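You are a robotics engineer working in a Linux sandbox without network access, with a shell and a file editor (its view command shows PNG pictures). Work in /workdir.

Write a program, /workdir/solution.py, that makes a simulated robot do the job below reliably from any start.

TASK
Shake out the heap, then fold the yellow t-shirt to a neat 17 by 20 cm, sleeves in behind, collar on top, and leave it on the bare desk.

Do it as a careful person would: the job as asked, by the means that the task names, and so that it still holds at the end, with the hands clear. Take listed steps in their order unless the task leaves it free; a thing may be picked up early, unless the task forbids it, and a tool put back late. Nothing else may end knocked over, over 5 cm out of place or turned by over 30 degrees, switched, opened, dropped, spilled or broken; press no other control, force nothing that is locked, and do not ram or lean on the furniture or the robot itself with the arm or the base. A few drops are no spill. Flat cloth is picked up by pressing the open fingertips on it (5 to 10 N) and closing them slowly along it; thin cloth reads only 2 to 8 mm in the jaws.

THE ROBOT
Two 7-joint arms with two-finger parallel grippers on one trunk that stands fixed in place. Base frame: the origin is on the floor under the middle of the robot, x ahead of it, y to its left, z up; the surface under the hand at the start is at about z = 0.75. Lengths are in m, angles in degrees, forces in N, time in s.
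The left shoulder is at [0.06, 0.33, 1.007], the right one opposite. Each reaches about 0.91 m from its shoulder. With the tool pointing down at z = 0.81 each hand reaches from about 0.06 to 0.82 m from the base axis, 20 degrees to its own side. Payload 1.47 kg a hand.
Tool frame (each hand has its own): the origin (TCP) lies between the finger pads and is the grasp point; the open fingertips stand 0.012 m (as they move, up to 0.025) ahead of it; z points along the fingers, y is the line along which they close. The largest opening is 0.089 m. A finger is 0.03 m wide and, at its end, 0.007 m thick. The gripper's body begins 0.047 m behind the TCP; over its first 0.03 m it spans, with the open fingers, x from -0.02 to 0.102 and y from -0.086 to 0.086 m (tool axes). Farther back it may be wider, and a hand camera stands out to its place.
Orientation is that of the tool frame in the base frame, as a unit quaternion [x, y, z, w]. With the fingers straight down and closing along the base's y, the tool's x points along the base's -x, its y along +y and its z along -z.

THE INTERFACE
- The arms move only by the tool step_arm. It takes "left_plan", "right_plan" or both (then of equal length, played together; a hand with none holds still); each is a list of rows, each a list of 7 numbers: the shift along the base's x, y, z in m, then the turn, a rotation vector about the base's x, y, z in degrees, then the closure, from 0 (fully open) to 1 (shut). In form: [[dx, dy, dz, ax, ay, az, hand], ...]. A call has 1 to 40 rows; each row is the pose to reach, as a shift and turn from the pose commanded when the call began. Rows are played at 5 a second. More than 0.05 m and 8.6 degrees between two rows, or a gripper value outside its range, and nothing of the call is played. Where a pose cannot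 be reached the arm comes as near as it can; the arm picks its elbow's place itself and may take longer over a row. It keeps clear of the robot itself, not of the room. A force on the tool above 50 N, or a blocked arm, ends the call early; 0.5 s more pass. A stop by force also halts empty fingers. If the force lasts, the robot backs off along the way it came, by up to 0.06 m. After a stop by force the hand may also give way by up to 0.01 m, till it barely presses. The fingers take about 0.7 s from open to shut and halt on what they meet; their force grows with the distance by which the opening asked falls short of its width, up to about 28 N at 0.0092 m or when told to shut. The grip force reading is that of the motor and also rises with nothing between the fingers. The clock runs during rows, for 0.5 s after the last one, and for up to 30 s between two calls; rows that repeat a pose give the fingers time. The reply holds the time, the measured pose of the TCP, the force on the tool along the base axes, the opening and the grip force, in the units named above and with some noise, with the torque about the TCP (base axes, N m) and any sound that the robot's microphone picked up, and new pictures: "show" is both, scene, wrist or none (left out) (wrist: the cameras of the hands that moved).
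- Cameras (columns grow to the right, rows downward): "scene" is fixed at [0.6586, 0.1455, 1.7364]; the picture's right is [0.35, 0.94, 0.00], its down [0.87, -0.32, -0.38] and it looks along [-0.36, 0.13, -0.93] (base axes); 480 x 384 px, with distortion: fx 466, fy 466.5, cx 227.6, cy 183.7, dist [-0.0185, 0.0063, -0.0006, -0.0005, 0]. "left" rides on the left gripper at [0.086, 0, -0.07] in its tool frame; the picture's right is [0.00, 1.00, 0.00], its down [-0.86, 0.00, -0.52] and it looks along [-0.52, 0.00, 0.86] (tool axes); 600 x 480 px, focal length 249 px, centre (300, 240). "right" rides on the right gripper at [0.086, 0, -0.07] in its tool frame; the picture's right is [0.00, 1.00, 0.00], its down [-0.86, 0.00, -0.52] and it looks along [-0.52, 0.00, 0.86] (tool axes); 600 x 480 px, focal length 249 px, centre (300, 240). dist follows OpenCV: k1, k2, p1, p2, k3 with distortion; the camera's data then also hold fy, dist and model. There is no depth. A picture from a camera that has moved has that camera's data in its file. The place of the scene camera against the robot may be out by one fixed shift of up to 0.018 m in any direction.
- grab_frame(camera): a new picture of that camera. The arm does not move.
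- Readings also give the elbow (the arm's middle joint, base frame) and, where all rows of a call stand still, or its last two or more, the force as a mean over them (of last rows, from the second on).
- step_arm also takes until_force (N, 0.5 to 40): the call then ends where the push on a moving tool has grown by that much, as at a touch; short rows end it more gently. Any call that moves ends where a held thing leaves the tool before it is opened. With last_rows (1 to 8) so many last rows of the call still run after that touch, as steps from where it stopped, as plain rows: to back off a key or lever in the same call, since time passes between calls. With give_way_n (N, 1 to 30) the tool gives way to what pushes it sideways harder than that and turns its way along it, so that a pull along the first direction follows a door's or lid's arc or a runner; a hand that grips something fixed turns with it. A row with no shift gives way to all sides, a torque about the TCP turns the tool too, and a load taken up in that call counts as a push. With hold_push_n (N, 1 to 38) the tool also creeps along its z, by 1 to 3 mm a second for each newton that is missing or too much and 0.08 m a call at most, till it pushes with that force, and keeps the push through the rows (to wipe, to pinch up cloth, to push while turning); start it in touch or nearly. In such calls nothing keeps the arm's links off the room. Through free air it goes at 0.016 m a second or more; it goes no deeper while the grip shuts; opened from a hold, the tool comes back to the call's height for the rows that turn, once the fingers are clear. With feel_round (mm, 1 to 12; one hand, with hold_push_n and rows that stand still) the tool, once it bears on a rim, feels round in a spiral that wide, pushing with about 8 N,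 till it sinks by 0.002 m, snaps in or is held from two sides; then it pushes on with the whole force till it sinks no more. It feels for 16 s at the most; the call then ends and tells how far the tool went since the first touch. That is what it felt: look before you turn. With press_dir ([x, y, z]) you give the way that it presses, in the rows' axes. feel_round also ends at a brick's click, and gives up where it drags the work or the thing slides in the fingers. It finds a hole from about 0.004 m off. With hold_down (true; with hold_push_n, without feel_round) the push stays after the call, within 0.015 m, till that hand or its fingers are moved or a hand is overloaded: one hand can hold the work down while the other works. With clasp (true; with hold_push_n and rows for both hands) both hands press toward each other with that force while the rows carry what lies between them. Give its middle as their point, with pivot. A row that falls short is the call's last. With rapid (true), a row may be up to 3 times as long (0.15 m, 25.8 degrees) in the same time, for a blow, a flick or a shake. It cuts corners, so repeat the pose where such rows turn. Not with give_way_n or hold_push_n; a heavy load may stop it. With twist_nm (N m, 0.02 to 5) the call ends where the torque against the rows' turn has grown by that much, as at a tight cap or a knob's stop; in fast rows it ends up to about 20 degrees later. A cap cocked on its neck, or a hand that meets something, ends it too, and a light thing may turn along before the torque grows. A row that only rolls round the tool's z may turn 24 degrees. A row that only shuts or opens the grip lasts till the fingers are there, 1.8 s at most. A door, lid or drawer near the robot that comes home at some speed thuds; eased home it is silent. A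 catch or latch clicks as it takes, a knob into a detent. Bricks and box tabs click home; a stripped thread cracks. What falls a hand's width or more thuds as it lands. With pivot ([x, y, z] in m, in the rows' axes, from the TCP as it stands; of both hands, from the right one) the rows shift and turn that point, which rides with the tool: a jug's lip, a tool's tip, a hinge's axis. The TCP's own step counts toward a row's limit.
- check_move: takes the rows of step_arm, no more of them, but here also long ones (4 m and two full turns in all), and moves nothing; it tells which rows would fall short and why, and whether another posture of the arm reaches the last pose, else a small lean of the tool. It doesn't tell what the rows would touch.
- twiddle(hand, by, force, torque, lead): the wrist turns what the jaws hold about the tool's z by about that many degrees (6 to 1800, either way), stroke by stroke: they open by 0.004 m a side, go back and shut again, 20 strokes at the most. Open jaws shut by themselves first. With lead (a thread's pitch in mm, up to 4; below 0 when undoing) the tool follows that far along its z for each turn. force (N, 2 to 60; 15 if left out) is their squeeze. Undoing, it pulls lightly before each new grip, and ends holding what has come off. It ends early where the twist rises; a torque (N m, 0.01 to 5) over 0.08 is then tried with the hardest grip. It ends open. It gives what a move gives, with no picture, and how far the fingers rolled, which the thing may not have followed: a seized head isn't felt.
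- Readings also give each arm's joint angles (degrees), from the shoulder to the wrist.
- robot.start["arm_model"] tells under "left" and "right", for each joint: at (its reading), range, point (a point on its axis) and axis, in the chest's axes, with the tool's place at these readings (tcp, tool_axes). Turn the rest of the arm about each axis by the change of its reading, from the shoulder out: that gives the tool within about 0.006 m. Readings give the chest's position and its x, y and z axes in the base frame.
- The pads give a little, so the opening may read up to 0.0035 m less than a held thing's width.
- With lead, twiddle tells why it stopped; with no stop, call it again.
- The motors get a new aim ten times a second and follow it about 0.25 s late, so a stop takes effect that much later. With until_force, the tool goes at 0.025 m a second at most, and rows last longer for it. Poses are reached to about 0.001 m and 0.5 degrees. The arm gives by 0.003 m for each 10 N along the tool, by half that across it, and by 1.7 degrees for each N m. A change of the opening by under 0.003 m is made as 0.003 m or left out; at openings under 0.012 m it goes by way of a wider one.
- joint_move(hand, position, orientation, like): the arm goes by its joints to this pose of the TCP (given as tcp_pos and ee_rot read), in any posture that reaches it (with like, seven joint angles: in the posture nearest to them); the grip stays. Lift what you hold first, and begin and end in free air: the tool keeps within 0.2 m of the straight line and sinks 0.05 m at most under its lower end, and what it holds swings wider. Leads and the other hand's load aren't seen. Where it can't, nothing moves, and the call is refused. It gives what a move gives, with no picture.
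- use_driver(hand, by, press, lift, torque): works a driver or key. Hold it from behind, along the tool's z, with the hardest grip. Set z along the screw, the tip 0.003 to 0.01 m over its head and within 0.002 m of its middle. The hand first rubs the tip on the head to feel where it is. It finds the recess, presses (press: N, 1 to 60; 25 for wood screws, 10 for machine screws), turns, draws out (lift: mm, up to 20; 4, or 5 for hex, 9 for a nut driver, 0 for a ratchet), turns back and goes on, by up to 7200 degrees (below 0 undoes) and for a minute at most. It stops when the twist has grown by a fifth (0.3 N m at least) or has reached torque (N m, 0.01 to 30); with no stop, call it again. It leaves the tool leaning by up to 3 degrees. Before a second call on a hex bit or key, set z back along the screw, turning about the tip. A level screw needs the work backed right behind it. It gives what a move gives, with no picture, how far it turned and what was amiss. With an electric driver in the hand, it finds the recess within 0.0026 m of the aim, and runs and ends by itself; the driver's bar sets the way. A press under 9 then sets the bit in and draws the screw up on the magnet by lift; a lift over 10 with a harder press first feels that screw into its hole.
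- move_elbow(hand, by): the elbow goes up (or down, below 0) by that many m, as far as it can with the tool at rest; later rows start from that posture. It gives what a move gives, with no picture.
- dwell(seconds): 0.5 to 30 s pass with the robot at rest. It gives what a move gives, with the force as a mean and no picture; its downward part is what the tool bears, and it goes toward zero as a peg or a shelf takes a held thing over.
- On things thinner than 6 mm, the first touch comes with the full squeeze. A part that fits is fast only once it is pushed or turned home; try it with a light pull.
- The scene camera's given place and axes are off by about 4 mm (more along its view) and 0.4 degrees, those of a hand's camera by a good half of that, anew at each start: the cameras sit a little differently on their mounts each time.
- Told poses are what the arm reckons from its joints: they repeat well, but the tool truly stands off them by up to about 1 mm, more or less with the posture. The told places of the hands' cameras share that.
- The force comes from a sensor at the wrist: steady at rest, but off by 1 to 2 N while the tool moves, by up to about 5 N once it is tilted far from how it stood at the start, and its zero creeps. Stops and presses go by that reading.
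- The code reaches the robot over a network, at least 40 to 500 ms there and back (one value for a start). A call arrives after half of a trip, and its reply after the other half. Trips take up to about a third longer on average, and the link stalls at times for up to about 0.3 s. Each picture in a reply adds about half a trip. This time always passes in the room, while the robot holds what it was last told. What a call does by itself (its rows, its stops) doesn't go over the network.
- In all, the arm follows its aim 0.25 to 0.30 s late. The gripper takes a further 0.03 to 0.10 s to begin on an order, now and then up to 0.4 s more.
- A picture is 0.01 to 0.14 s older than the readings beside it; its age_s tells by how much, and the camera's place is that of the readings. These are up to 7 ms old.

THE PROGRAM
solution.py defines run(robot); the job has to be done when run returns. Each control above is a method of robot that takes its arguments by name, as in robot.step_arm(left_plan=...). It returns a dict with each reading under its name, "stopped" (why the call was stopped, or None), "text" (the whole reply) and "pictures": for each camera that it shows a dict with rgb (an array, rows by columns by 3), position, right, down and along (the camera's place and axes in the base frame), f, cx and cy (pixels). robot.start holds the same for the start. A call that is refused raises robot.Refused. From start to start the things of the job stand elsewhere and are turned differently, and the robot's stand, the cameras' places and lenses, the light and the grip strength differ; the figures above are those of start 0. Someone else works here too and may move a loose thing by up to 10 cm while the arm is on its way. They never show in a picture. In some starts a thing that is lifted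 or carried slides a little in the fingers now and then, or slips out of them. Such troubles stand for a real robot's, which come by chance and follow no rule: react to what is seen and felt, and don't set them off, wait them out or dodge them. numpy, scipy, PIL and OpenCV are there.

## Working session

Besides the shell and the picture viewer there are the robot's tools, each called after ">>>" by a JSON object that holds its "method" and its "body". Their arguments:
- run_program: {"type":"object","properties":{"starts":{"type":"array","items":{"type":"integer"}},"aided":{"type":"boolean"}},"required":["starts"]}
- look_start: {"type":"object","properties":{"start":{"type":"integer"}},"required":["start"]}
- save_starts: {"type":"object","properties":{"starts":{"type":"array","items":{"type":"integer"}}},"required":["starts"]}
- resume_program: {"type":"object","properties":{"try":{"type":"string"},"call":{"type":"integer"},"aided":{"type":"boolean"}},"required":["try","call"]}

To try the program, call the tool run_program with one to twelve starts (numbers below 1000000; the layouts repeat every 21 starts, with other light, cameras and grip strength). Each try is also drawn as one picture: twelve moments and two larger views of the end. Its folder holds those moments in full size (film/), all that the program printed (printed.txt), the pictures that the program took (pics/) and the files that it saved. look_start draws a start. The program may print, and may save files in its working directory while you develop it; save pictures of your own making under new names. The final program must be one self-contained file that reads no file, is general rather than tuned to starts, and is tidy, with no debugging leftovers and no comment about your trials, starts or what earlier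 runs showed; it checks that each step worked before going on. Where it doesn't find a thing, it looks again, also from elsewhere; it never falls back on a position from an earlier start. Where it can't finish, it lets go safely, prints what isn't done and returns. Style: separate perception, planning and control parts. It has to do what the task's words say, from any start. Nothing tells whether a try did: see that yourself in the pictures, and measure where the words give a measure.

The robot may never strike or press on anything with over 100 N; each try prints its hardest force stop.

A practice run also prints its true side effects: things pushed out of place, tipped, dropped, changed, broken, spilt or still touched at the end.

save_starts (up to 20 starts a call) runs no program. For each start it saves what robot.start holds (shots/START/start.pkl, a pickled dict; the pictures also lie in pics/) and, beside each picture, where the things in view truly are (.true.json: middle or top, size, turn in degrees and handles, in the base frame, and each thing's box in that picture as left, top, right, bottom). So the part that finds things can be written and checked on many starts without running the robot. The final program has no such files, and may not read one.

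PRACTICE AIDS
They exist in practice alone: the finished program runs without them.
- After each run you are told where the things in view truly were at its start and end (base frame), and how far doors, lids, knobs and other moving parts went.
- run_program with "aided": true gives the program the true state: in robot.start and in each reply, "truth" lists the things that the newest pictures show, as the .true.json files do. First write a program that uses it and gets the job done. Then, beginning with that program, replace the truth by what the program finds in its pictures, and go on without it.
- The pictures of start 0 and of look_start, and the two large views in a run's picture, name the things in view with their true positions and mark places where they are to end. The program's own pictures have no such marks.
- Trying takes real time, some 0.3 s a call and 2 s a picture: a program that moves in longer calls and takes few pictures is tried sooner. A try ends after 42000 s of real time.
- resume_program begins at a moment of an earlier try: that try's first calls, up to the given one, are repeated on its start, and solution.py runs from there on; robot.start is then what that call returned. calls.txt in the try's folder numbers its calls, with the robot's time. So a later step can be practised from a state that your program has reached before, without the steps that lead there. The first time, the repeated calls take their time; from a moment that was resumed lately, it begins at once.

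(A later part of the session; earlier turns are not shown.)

View /workdir/dev/m1.png

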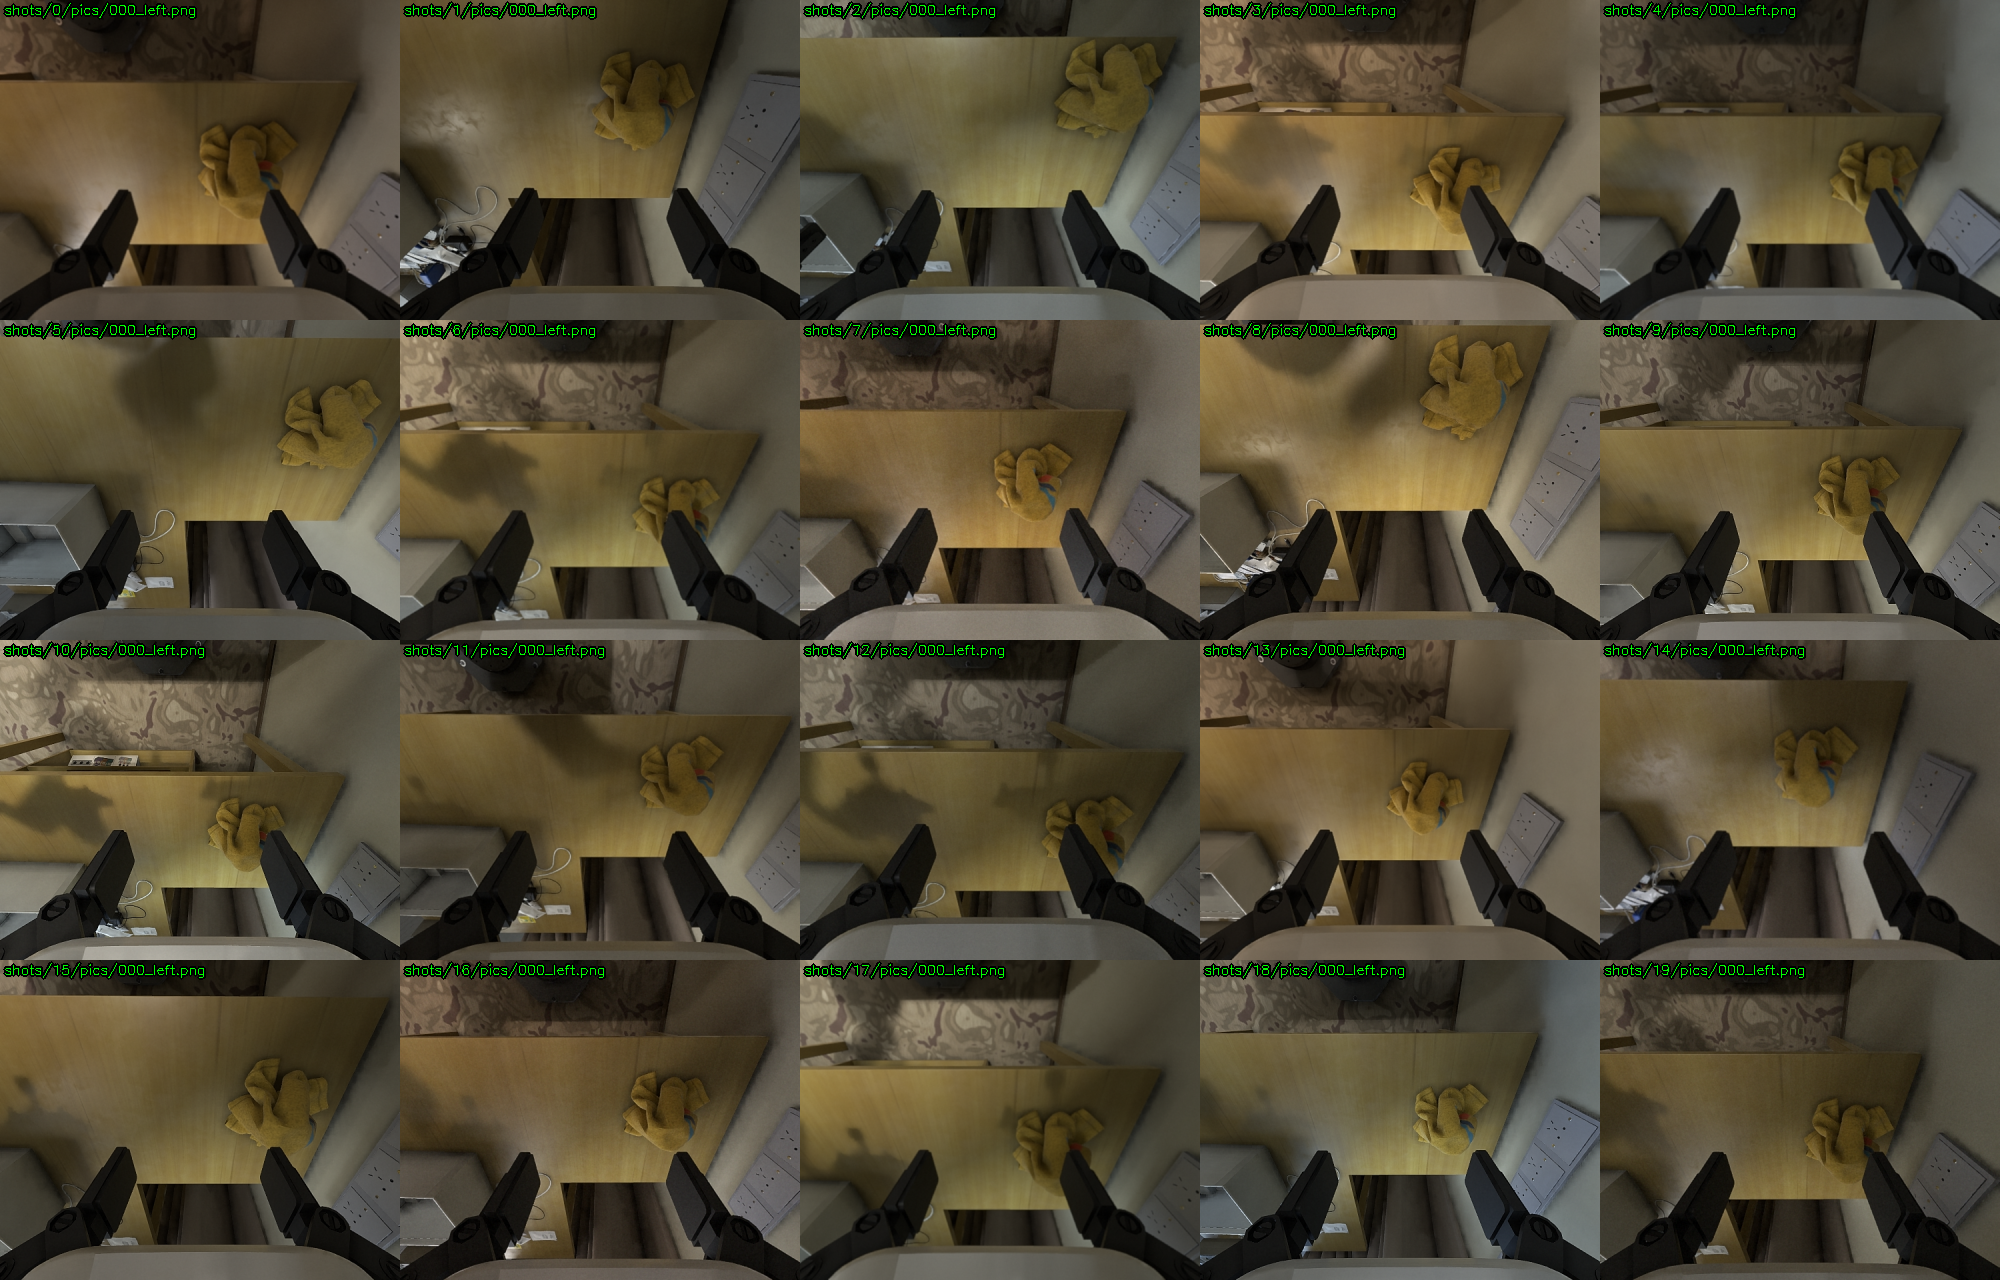

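View /workdir/dev/m2.png

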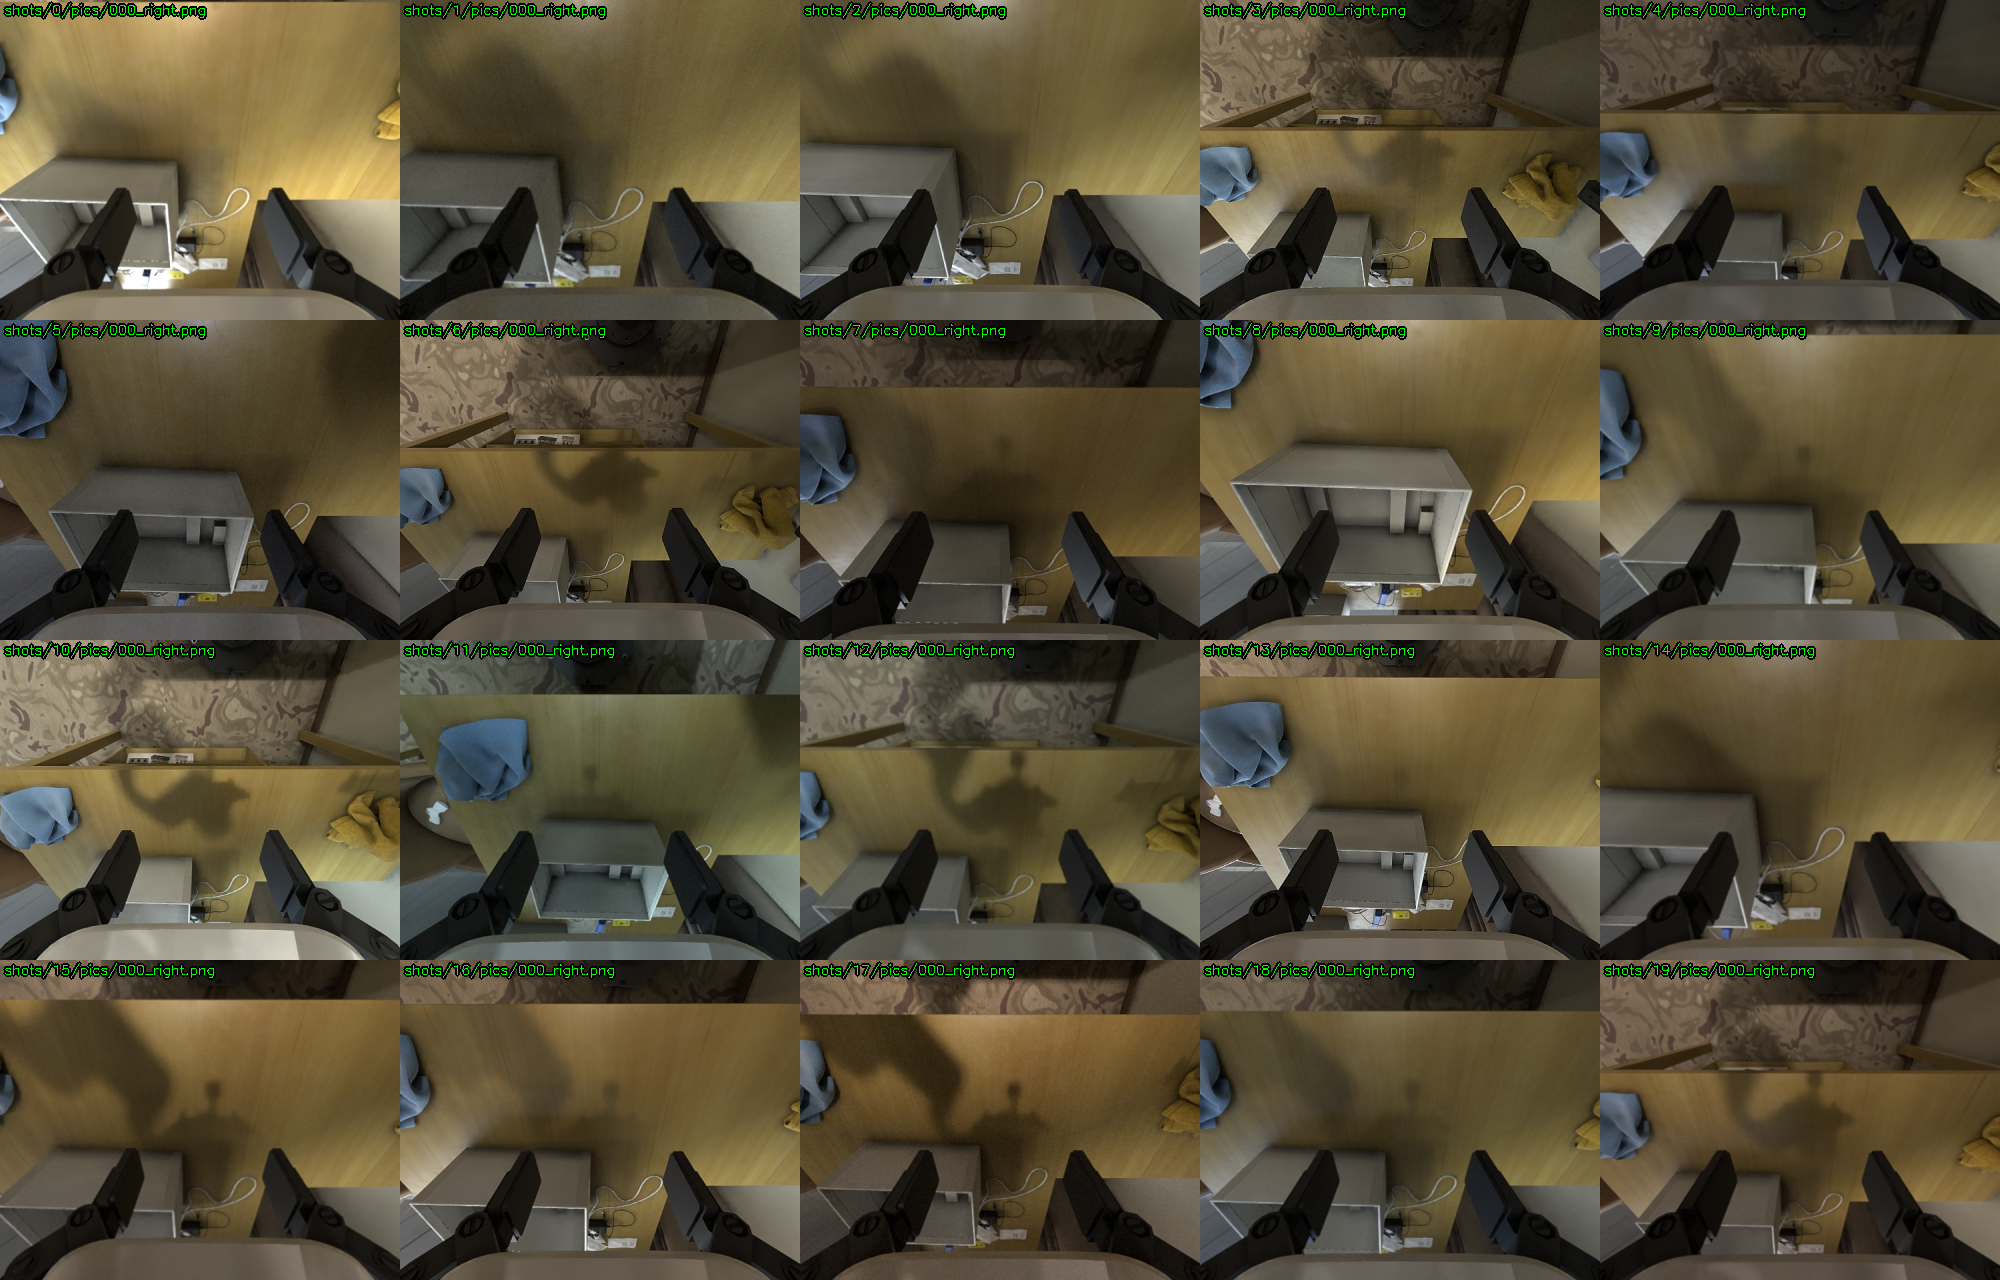

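>>> {"method": "look_start", "body": {"start": 20}}

```text
time_s: 0.0
left_tcp_pos: [0.4134, 0.2084, 1.0725]
left_ee_rot: [0.0, 1.0, 0.0, 0.0]
left_wrist_force: [0.0, 0.0, 0.0]
left_torque: [0.0, 0.0, 0.0]
left_gripper_width: 0.0888
left_grip_force: 0.0
left_joint angles: [31.2, -20.8, -10.0, 120.0, -3.6, 80.5, -157.6]
left_elbow: [0.0169, 0.367, 1.2991]
right_tcp_pos: [0.4282, -0.1766, 1.015]
right_ee_rot: [0.0, 1.0, 0.0, 0.0]
right_wrist_force: [0.0, 0.0, 0.0]
right_torque: [0.0, 0.0, 0.0]
right_gripper_width: 0.0888
right_grip_force: 0.0
right_joint angles: [66.3, -19.9, -38.2, 124.4, -12.8, 71.8, -146.2]
right_elbow: [0.0651, -0.3989, 1.2969]
chest position: [-0.0, -0.0, 1.0072]
chest axes: [[1.0, -0.0002, 0.0], [0.0002, 1.0, 0.0], [0.0, 0.0, 1.0]]
pictures: runs/002_start20/pics/000_scene.png, runs/002_start20/pics/000_right.png, runs/002_start20/pics/000_left.png
```

View /workdir/dev/m1.png

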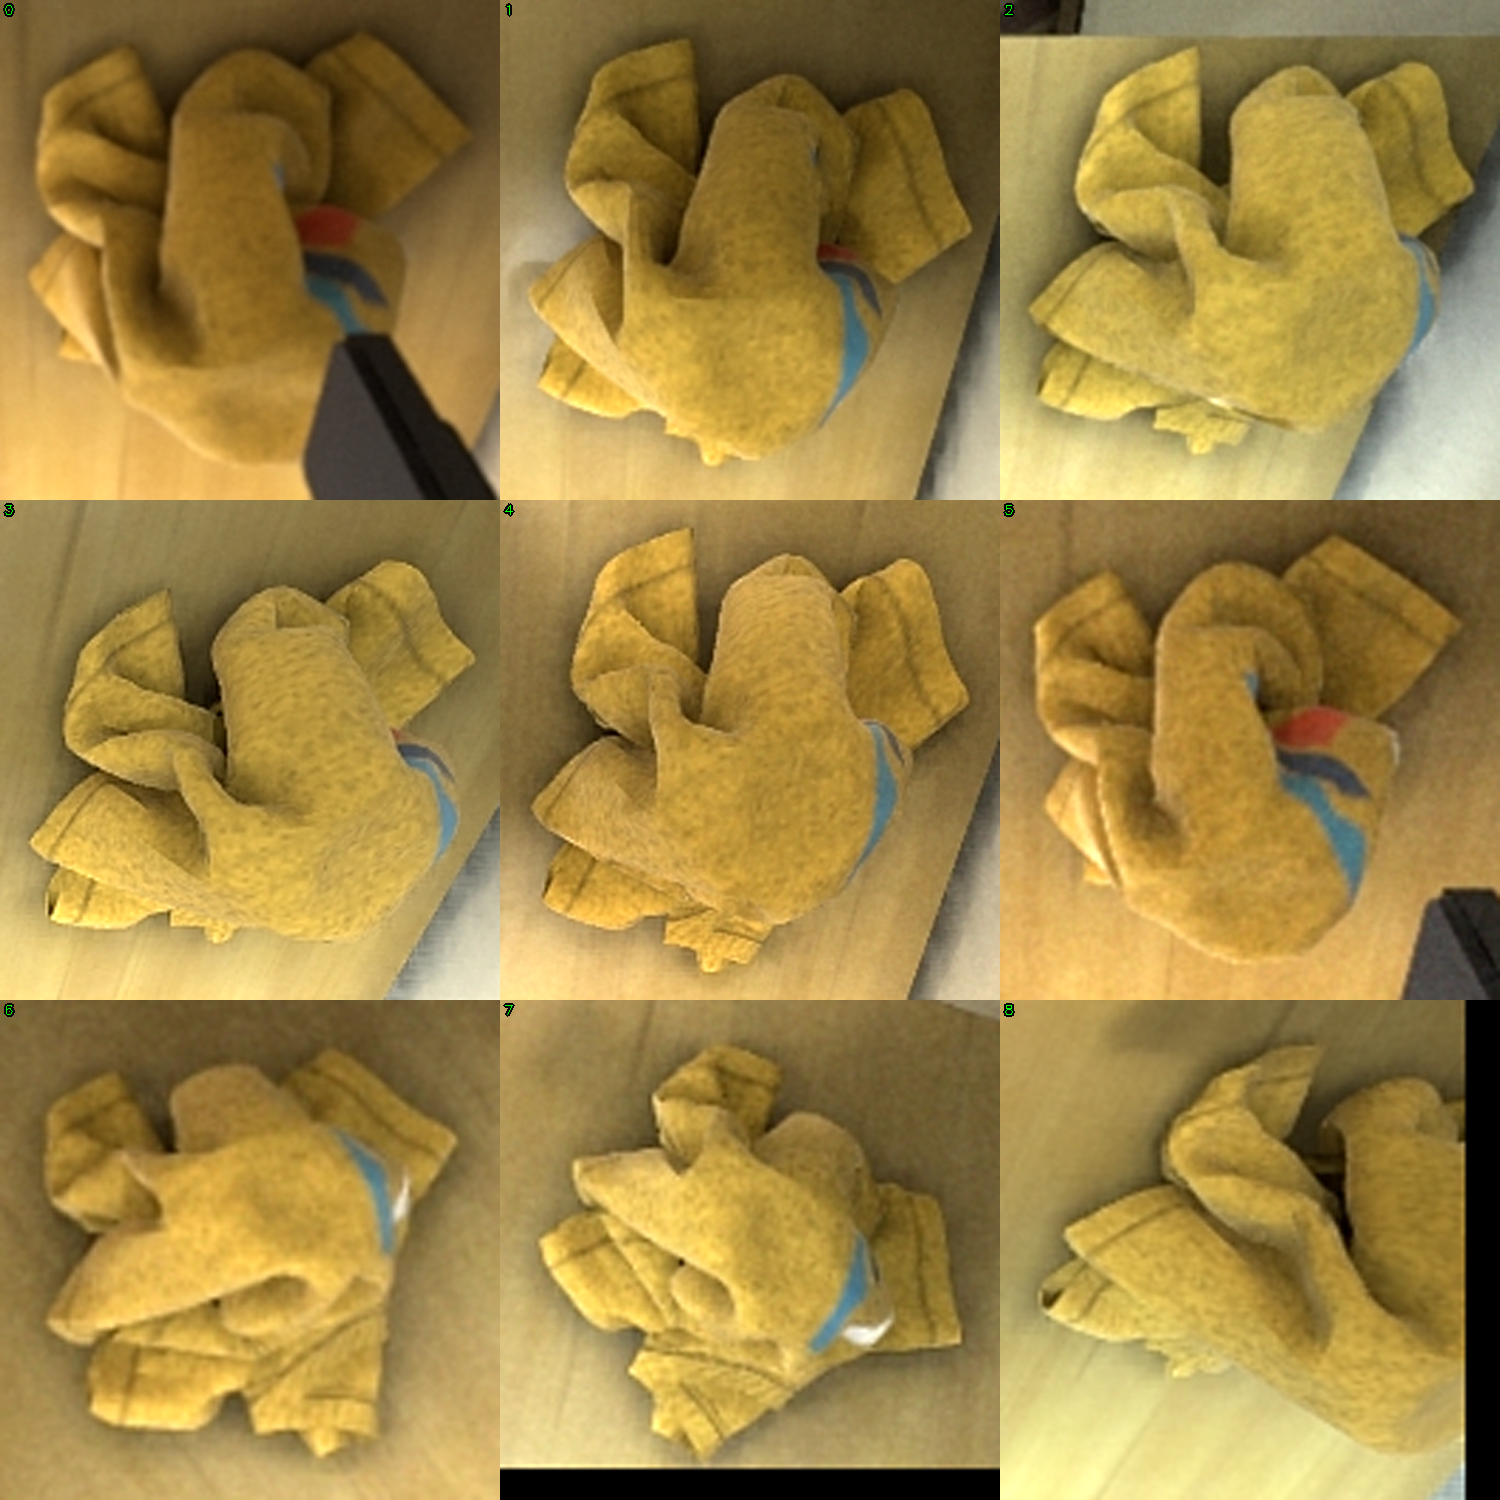

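```bash
cd /workdir; cat > dev/lib0.py <<'E'
import time, pickle, os
import numpy as np, cv2
from scipy.spatial.transform import Rotation as Rot, Slerp
HANDS=('left','right')
DOWN=Rot.from_quat([0,1,0,0])
def ori(yaw=0.,tilt=0.):
    """fingers down, leaning outward by tilt (about closing axis), turned by yaw about base z"""
    return Rot.from_euler('z',yaw,degrees=True)*Rot.from_euler('y',-tilt,degrees=True)*DOWN
class Ctl:
    def __init__(s,robot):
        s.r=robot; s.last=robot.start; s.t0=time.time(); s.n=0
        s.grip={h:(1.0 if s.last[h+'_gripper_width']<0.015 else round(1-s.last[h+'_gripper_width']/0.089,2)) for h in HANDS}
        s.grip={h:max(0,v) for h,v in s.grip.items()}
    def pos(s,h): return np.array(s.last[h+'_tcp_pos'])
    def rot(s,h): return Rot.from_quat(s.last[h+'_ee_rot'])
    def log(s,tag,r):
        t=[x for x in r.get('truth',{}).get('things',[]) if 'shirt' in x['name']] if isinstance(r.get('truth'),dict) else [x for x in (r.get('truth') or []) if 'shirt' in x['name']]
        print(f"[{time.time()-s.t0:6.1f}] {tag} t={r['time_s']} stop={r['stopped']}",*[f"{h[0]}:{r[h+'_tcp_pos']} F{r[h+'_wrist_force']} w{r[h+'_gripper_width']} g{r[h+'_grip_force']}" for h in HANDS],flush=True)
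        if t: print('     ',{k:v for k,v in t[0].items() if k not in('name','box','corners')},flush=True)
    def step(s,tag='',**k):
        r=s.r.step_arm(**k); s.last=r; s.log(tag,r); return r
    def path(s,wps,speed=0.04,turn=8.0,tag='move',hold=0,**k):
        """wps: list of dict hand->(pos,rot or None,grip or None), optional 'n'"""
        hands=[h for h in HANDS if any(h in w for w in wps)]
        cur={h:(s.pos(h),s.rot(h),s.grip[h]) for h in hands}
        seq={h:[] for h in hands}
        for w in wps:
            nx={}
            for h in hands:
                t=list(w.get(h,(None,)))+[None,None]
                nx[h]=(cur[h][0] if t[0] is None else np.array(t[0],float),cur[h][1] if t[1] is None else t[1],cur[h][2] if t[2] is None else t[2])
            n=w.get('n') or max(1,*[int(np.ceil(max(np.linalg.norm(nx[h][0]-cur[h][0])/speed,np.degrees((nx[h][1]*cur[h][1].inv()).magnitude())/turn))) for h in hands])
            for h in hands:
                rv=(nx[h][1]*cur[h][1].inv()).as_rotvec()
                for i in range(1,n+1):
                    a=i/n; seq[h].append((cur[h][0]+a*(nx[h][0]-cur[h][0]),Rot.from_rotvec(a*rv)*cur[h][1],cur[h][2]+a*(nx[h][2]-cur[h][2])))
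            cur=nx
        for h in hands: seq[h]+= [seq[h][-1]]*hold
        N=len(seq[hands[0]]); show=k.pop('show',None)
        for a in range(0,N,40):
            plans={}
            for h in hands:
                p0,r0=s.pos(h),s.rot(h)
                plans[h+'_plan']=[[*map(float,p-p0),*map(float,(r*r0.inv()).as_rotvec(degrees=True)),float(np.clip(g,0,1))] for p,r,g in seq[h][a:a+40]]
                s.grip[h]=seq[h][a:a+40][-1][2]
            kk=dict(k)
            if show and a+40>=N: kk['show']=show
            r=s.step(tag,**plans,**kk)
            if r['stopped']: break
        return r
    def go(s,left=None,right=None,n=None,**k):
        w={}
        if left is not None: w['left']=left
        if right is not None: w['right']=right
        if n: w['n']=n
        return s.path([w],**k)
    def snap(s,cam):
        r=s.r.grab_frame(camera=cam); 
        if 'time_s' in r and 'left_tcp_pos' in r: s.log('snap '+cam,r)
        else: print('snap',cam,{k:v for k,v in r.items() if k not in('pictures',)})
        return r['pictures'][cam]
E
cat > solution.py <<'E'
import sys,os
sys.path.insert(0,'/workdir/dev')
print(os.getcwd(), os.path.exists('/workdir/dev/lib0.py'))
from lib0 import *
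def run(robot):
    c=Ctl(robot)
    print(robot.start['truth'])
    c.go(left=([0.44,0.40,1.0],ori()),show='wrist')
    r=c.go(left=([0.47,0.40,0.83],ori()))
    print(r['text'])
    r=c.go(left=([0.47,0.40,0.80],ori()),show='wrist')
    c.go(left=(None,None,1.0),n=5)
    c.go(left=([0.45,0.30,1.28],ori()),right=([0.42,-0.12,1.1],ori(90,75)),show='both')
    c.snap('right')
E
```

```text
(no output)
```

>>> {"method": "run_program", "body": {"starts": [1], "aided": true}}

```text
start 1: the program ran to its end; ended at 12 s after 6 calls; force stops 0; side effects: kid tee is still touched; picture: runs/003_start1/film.png
truly, at the start (base frame, m): bare desk top [0.515, -0.106, 0.75], turned -90.0 degrees; yellow t-shirt middle [0.47, 0.403, 0.784], its own corners (two of the hem, then the upper outer ends) [[0.37, 0.383, 0.753], [0.462, 0.369, 0.751], [0.53, 0.324, 0.754], [0.448, 0.502, 0.751]], the middle of its top edge [0.569, 0.433, 0.761], 23% lying open; white box middle [0.712, -0.35, 0.825], turned -93.0 degrees; thick USB cable middle [0.82, -0.134, 0.759]
truly, at the end (base frame, m): bare desk top [0.515, -0.106, 0.75], turned -90.0 degrees; yellow t-shirt middle [0.449, 0.316, 1.155], its own corners (two of the hem, then the upper outer ends) [[0.386, 0.287, 1.071], [0.441, 0.308, 1.128], [0.508, 0.261, 1.118], [0.412, 0.335, 1.023]], the middle of its top edge [0.534, 0.344, 1.12], 15% lying open
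ers': [[0.37, 0.383, 0.753], [0.462, 0.369, 0.751], [0.53, 0.324, 0.754], [0.448, 0.502, 0.751]], 'lies_open': 0.23, 'neck': [0.569, 0.433, 0.761]}
time_s: 2.9
left_tcp_pos: [0.4702, 0.3992, 0.8304]
left_ee_rot: [0.004, 1.0, -0.001, -0.001]
left_wrist_force: [0.2, -0.2, 0.2]
left_torque: [0.02, 0.02, 0.0]
left_gripper_width: 0.089
left_grip_force: 0.1
left_joint angles: [-61.6, 4.5, 51.8, 138.7, -5.6, 38.8, 174.1]
left_elbow: [0.1231, 0.359, 1.2971]
right_tcp_pos: [0.4997, -0.0926, 1.0018]
right_ee_rot: [0.001, 1.0, 0.0, 0.001]
right_wrist_force: [-0.3, -0.1, 0.2]
right_torque: [0.01, -0.04, -0.01]
right_gripper_width: 0.089
right_grip_force: 0.1
right_joint angles: [7.3, 4.8, 21.9, 105.8, -1.9, 69.6, -150.1]
right_elbow: [0.13, -0.301, 1.2951]
left joints allow a turn about the tool's z of: [360.0, 0.0]
chest position: [0.0, -0.0, 1.0071]
chest axes: [[1.0, 0.0, 0.0], [0.0, 1.0, 0.0001], [0.0, -0.0001, 1.0]]
[  11.3] move t=3.7 stop=None l:[0.4695, 0.4003, 0.7992] F[0.2, -0.2, 0.4] w0.089 g0.1 r:[0.4997, -0.0924, 1.0019] F[-0.2, 0.0, 0.0] w0.089 g0.0
      {'centre': [0.47, 0.404, 0.773], 'top_z': 0.826, 'own_corners': [[0.37, 0.382, 0.753], [0.462, 0.369, 0.751], [0.53, 0.324, 0.754], [0.448, 0.502, 0.751]], 'lies_open': 0.23, 'neck': [0.569, 0.433, 0.761]}
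[  64.3] move t=8.0 stop=None l:[0.4699, 0.4005, 0.7993] F[0.2, -0.1, 1.5] w0.0099 g21.4 r:[0.4997, -0.0924, 1.0019] F[-0.2, -0.1, -0.1] w0.089 g0.1
      {'centre': [0.469, 0.404, 0.77], 'top_z': 0.826, 'own_corners': [[0.368, 0.382, 0.753], [0.461, 0.37, 0.751], [0.527, 0.322, 0.755], [0.448, 0.502, 0.751]], 'lies_open': 0.23, 'neck': [0.567, 0.434, 0.762]}
[ 114.3] move t=11.4 stop=None l:[0.4519, 0.315, 1.211] F[-0.3, -0.3, -0.2] w0.0099 g21.7 r:[0.4364, -0.1123, 1.08] F[-0.2, 0.1, 0.4] w0.089 g0.1
      {'centre': [0.449, 0.316, 1.156], 'top_z': 1.238, 'own_corners': [[0.385, 0.288, 1.072], [0.44, 0.309, 1.128], [0.508, 0.26, 1.119], [0.411, 0.337, 1.024]], 'lies_open': 0.15, 'neck': [0.533, 0.343, 1.119]}
snap right {'stopped': None, 'text': 'taken', 'taken': '', 'truth': [{'name': 'bare desk', 'top': [0.515, -0.106, 0.75], 'size': [1.26, 0.426], 'yaw': -90.0}, {'name': 'yellow t-shirt', 'centre': [0.449, 0.316, 1.155], 'corners': [[0.543, 0.338, 1.123], [0.364, 0.352, 1.071], [0.377, 0.262, 1.101], [0.501, 0.248, 1.126]], 'top_z': 1.237, 'own_corners': [[0.385, 0.288, 1.071], [0.441, 0.308, 1.128], [0.508, 0.26, 1.118], [0.411, 0.333, 1.023]], 'lies_open': 0.15, 'neck': [0.534, 0.344, 1.12]}]}
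```

View /workdir/runs/003_start1/film.png

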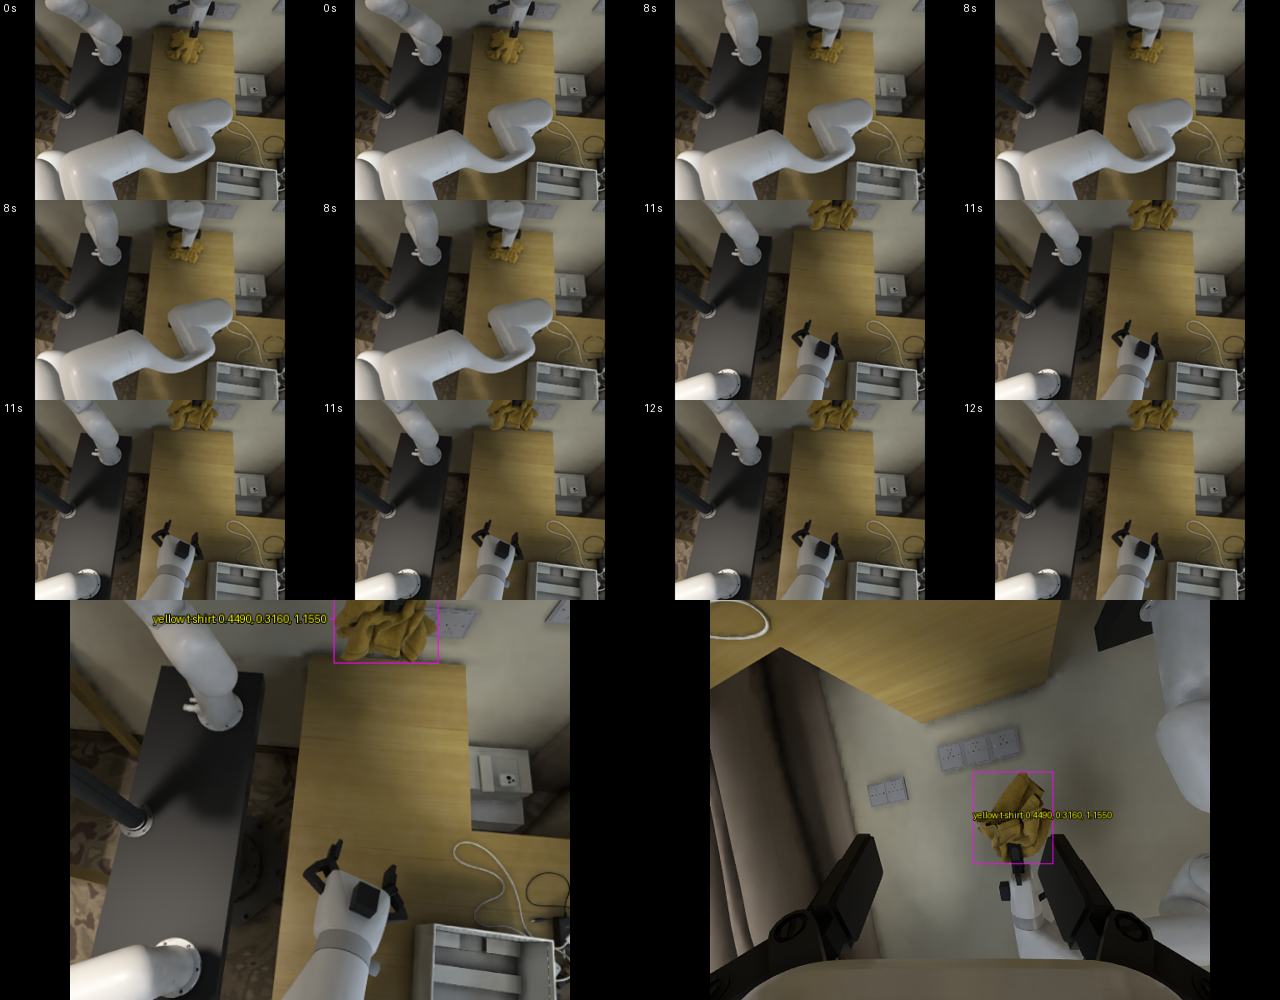

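```bash
cd /workdir; ls -R runs/003_start1 | head -60; cat runs/003_start1/calls.txt | cut -c1-300; head -c 2500 runs/003_start1/printed.txt
```

```text
runs/003_start1:
calls.txt
film
film.png
pics
printed.txt
solution.py

runs/003_start1/film:
00_0s.png
01_0s.png
02_8s.png
03_8s.png
04_8s.png
05_8s.png
06_11s.png
07_11s.png
08_11s.png
09_11s.png
10_12s.png
11_12s.png

runs/003_start1/pics:
000_left.json
000_left.png
000_right.json
000_right.png
000_scene.json
000_scene.png
001_left.json
001_left.png
003_left.json
003_left.png
006_left.json
006_left.png
006_right.json
006_right.png
006_scene.json
006_scene.png
007_right.json
007_right.png
1 1.2 s step_arm
2 2.9 s step_arm
3 3.7 s step_arm
4 8.0 s step_arm
5 11.4 s step_arm
6 11.8 s grab_frame
/workdir/runs/003_start1 True
[{'name': 'bare desk', 'top': [0.515, -0.106, 0.75], 'size': [1.26, 0.426], 'yaw': -90.0}, {'name': 'yellow t-shirt', 'centre': [0.47, 0.403, 0.784], 'corners': [[0.57, 0.438, 0.753], [0.448, 0.521, 0.758], [0.378, 0.35, 0.759], [0.523, 0.314, 0.765]], 'top_z': 0.866, 'own_corners': [[0.37, 0.383, 0.753], [0.462, 0.369, 0.751], [0.53, 0.324, 0.754], [0.448, 0.502, 0.751]], 'lies_open': 0.23, 'neck': [0.569, 0.433, 0.761]}, {'name': 'white box', 'centre': [0.712, -0.35, 0.825], 'size': [0.314, 0.234, 0.15], 'yaw': -93.0, 'tilt': 0, 'foot_top_z': [0.75, 0.9]}, {'name': 'thick USB cable', 'centre': [0.82, -0.134, 0.759], 'corners': [[0.94, -0.246, 0.78], [0.738, 0.018, 0.752], [0.693, -0.01, 0.752], [0.87, -0.308, 0.753]], 'top_z': 0.789}]
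[   1.2] move t=1.2 stop=None l:[0.4403, 0.4, 1.0005] F[0.0, -0.2, 0.3] w0.089 g0.0 r:[0.4997, -0.0925, 1.002] F[0.0, -0.1, 0.2] w0.089 g0.1
      {'centre': [0.47, 0.403, 0.784], 'top_z': 0.866, 'own_corners': [[0.37, 0.383, 0.753], [0.462, 0.369, 0.751], [0.53, 0.324, 0.754], [0.448, 0.502, 0.751]], 'lies_open': 0.23, 'neck': [0.569, 0.433, 0.761]}
[   4.9] move t=2.9 stop=None l:[0.4702, 0.3992, 0.8304] F[0.2, -0.2, 0.2] w0.089 g0.1 r:[0.4997, -0.0926, 1.0018] F[-0.3, -0.1, 0.2] w0.089 g0.1
      {'centre': [0.471, 0.404, 0.78], 'top_z': 0.848, 'own_corners': [[0.37, 0.383, 0.753], [0.462, 0.369, 0.751], [0.53, 0.324, 0.754], [0.448, 0.502, 0.751]], 'lies_open': 0.23, 'neck': [0.569, 0.433, 0.761]}
time_s: 2.9
left_tcp_pos: [0.4702, 0.3992, 0.8304]
left_ee_rot: [0.004, 1.0, -0.001, -0.001]
left_wrist_force: [0.2, -0.2, 0.2]
left_torque: [0.02, 0.02, 0.0]
left_gripper_width: 0.089
left_grip_force: 0.1
left_joint angles: [-61.6, 4.5, 51.8, 138.7, -5.6, 38.8, 174.1]
left_elbow: [0.1231, 0.359, 1.2971]
right_tcp_pos: [0.4997, -0.0926, 1.0018]
right_ee_rot: [0.001, 1.0, 0.0, 0.001]
right_wrist_force: [-0.3, -0.1, 0.2]
right_torque: [0.01, -0.04, -0.01]
right_gripper_width: 0.089
right_grip_force: 0.1
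right_joint angles: [7.3, 4.8, 21.9, 105.8, -1.9, 69.6, -150.1]
right_elbow: [0.13, -0.301, 1.2951]
left joints allow a turn about the tool's z of: [360.0, 0.0]
chest position: [0.0, -0.0, 1.0071]
chest axes: [[1.0, 0.0, 0.0], [0.0, 1.0, 0.0001], [0.0, -0.0001, 1.0]]
[  11.3] move t=3.7 stop=None l:[0.4695, 0.4003, 0.7992] F[0.2, -0.2, 0.4] w0.089 g0.1 r:[0.4997, -0.0924, 1.0019] F[-0.2, 0.0, 0.0] w0.089 g0.0
      {'centre': [0.47, 0.404, 0.773], 'top_z': 0.826, 'own_corners': [[0.37, 0.382, 0.753],
```

```bash
cd /workdir; cat >> dev/lib0.py <<'E'
def ext(w): return np.sqrt(0.055**2-(0.035465-(0.089-w)/2)**2)-0.042039+0.012
def shirt(r): return [x for x in r['truth'] if 'shirt' in x['name']][0]
def startno():
    return int(os.getcwd().split('start')[-1].split('_')[0])
def pinch(c,targets,w=0.05,push=7,rows=6,z0=0.75):
    """targets: hand->(xy,rot) fingertip spot"""
    g=1-w/0.089
    def tcp(h,dz): 
        xy,R=targets[h]; return np.array([xy[0],xy[1],z0+dz])-R.apply([0,0,ext(w)])
    c.path([{h:(tcp(h,0.09),targets[h][1],g) for h in targets},{h:(tcp(h,0.012),targets[h][1],g) for h in targets}],tag='above')
    c.path([{h:(tcp(h,-0.003),targets[h][1],g) for h in targets}|{'n':2}],tag='touch',until_force=4)
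    pl={h+'_plan':[[0,0,0,0,0,0,g+(1-g)*(i+1)/rows] for i in range(rows)] for h in targets}
    r=c.step('close',hold_push_n=push,**pl)
    for h in targets: c.grip[h]=1.0
    return r
E
cat > solution.py <<'E'
import sys,os
sys.path.insert(0,'/workdir/dev')
from lib0 import *
def run(robot):
    c=Ctl(robot); n=startno(); t=shirt(robot.start)
    print(time.strftime('%X'))
    oc=np.array(t['own_corners']); cen=np.array(t['centre'])
    p={1:oc[0],15:oc[2],16:np.array(t['neck']),18:oc[0]}[n]
    d=(cen-p)[:2]; d/=np.linalg.norm(d)
    q=p[:2]+d*0.015
    r=pinch(c,{'left':(q,ori(-20))},w=0.05 if n!=18 else 0.035)
    print(r['text'])
    r=c.go(left=([q[0],q[1]-0.05,1.0],ori(-20)),right=([0.40,-0.22,1.05],ori(60,40)))
    r=c.go(left=([0.48,0.22,1.32],ori(-20)),show='both');print(r['text'][:300])
    c.snap('right')
    pl=[[0,0,z,0,0,0,1] for z in (-0.1,-0.1,0,0,-0.1,-0.1,0,0)]
    c.step('shake',left_plan=pl,rapid=True,show='both')
    c.snap('right')
    print(time.strftime('%X'))
E
```

```text
(no output)
```

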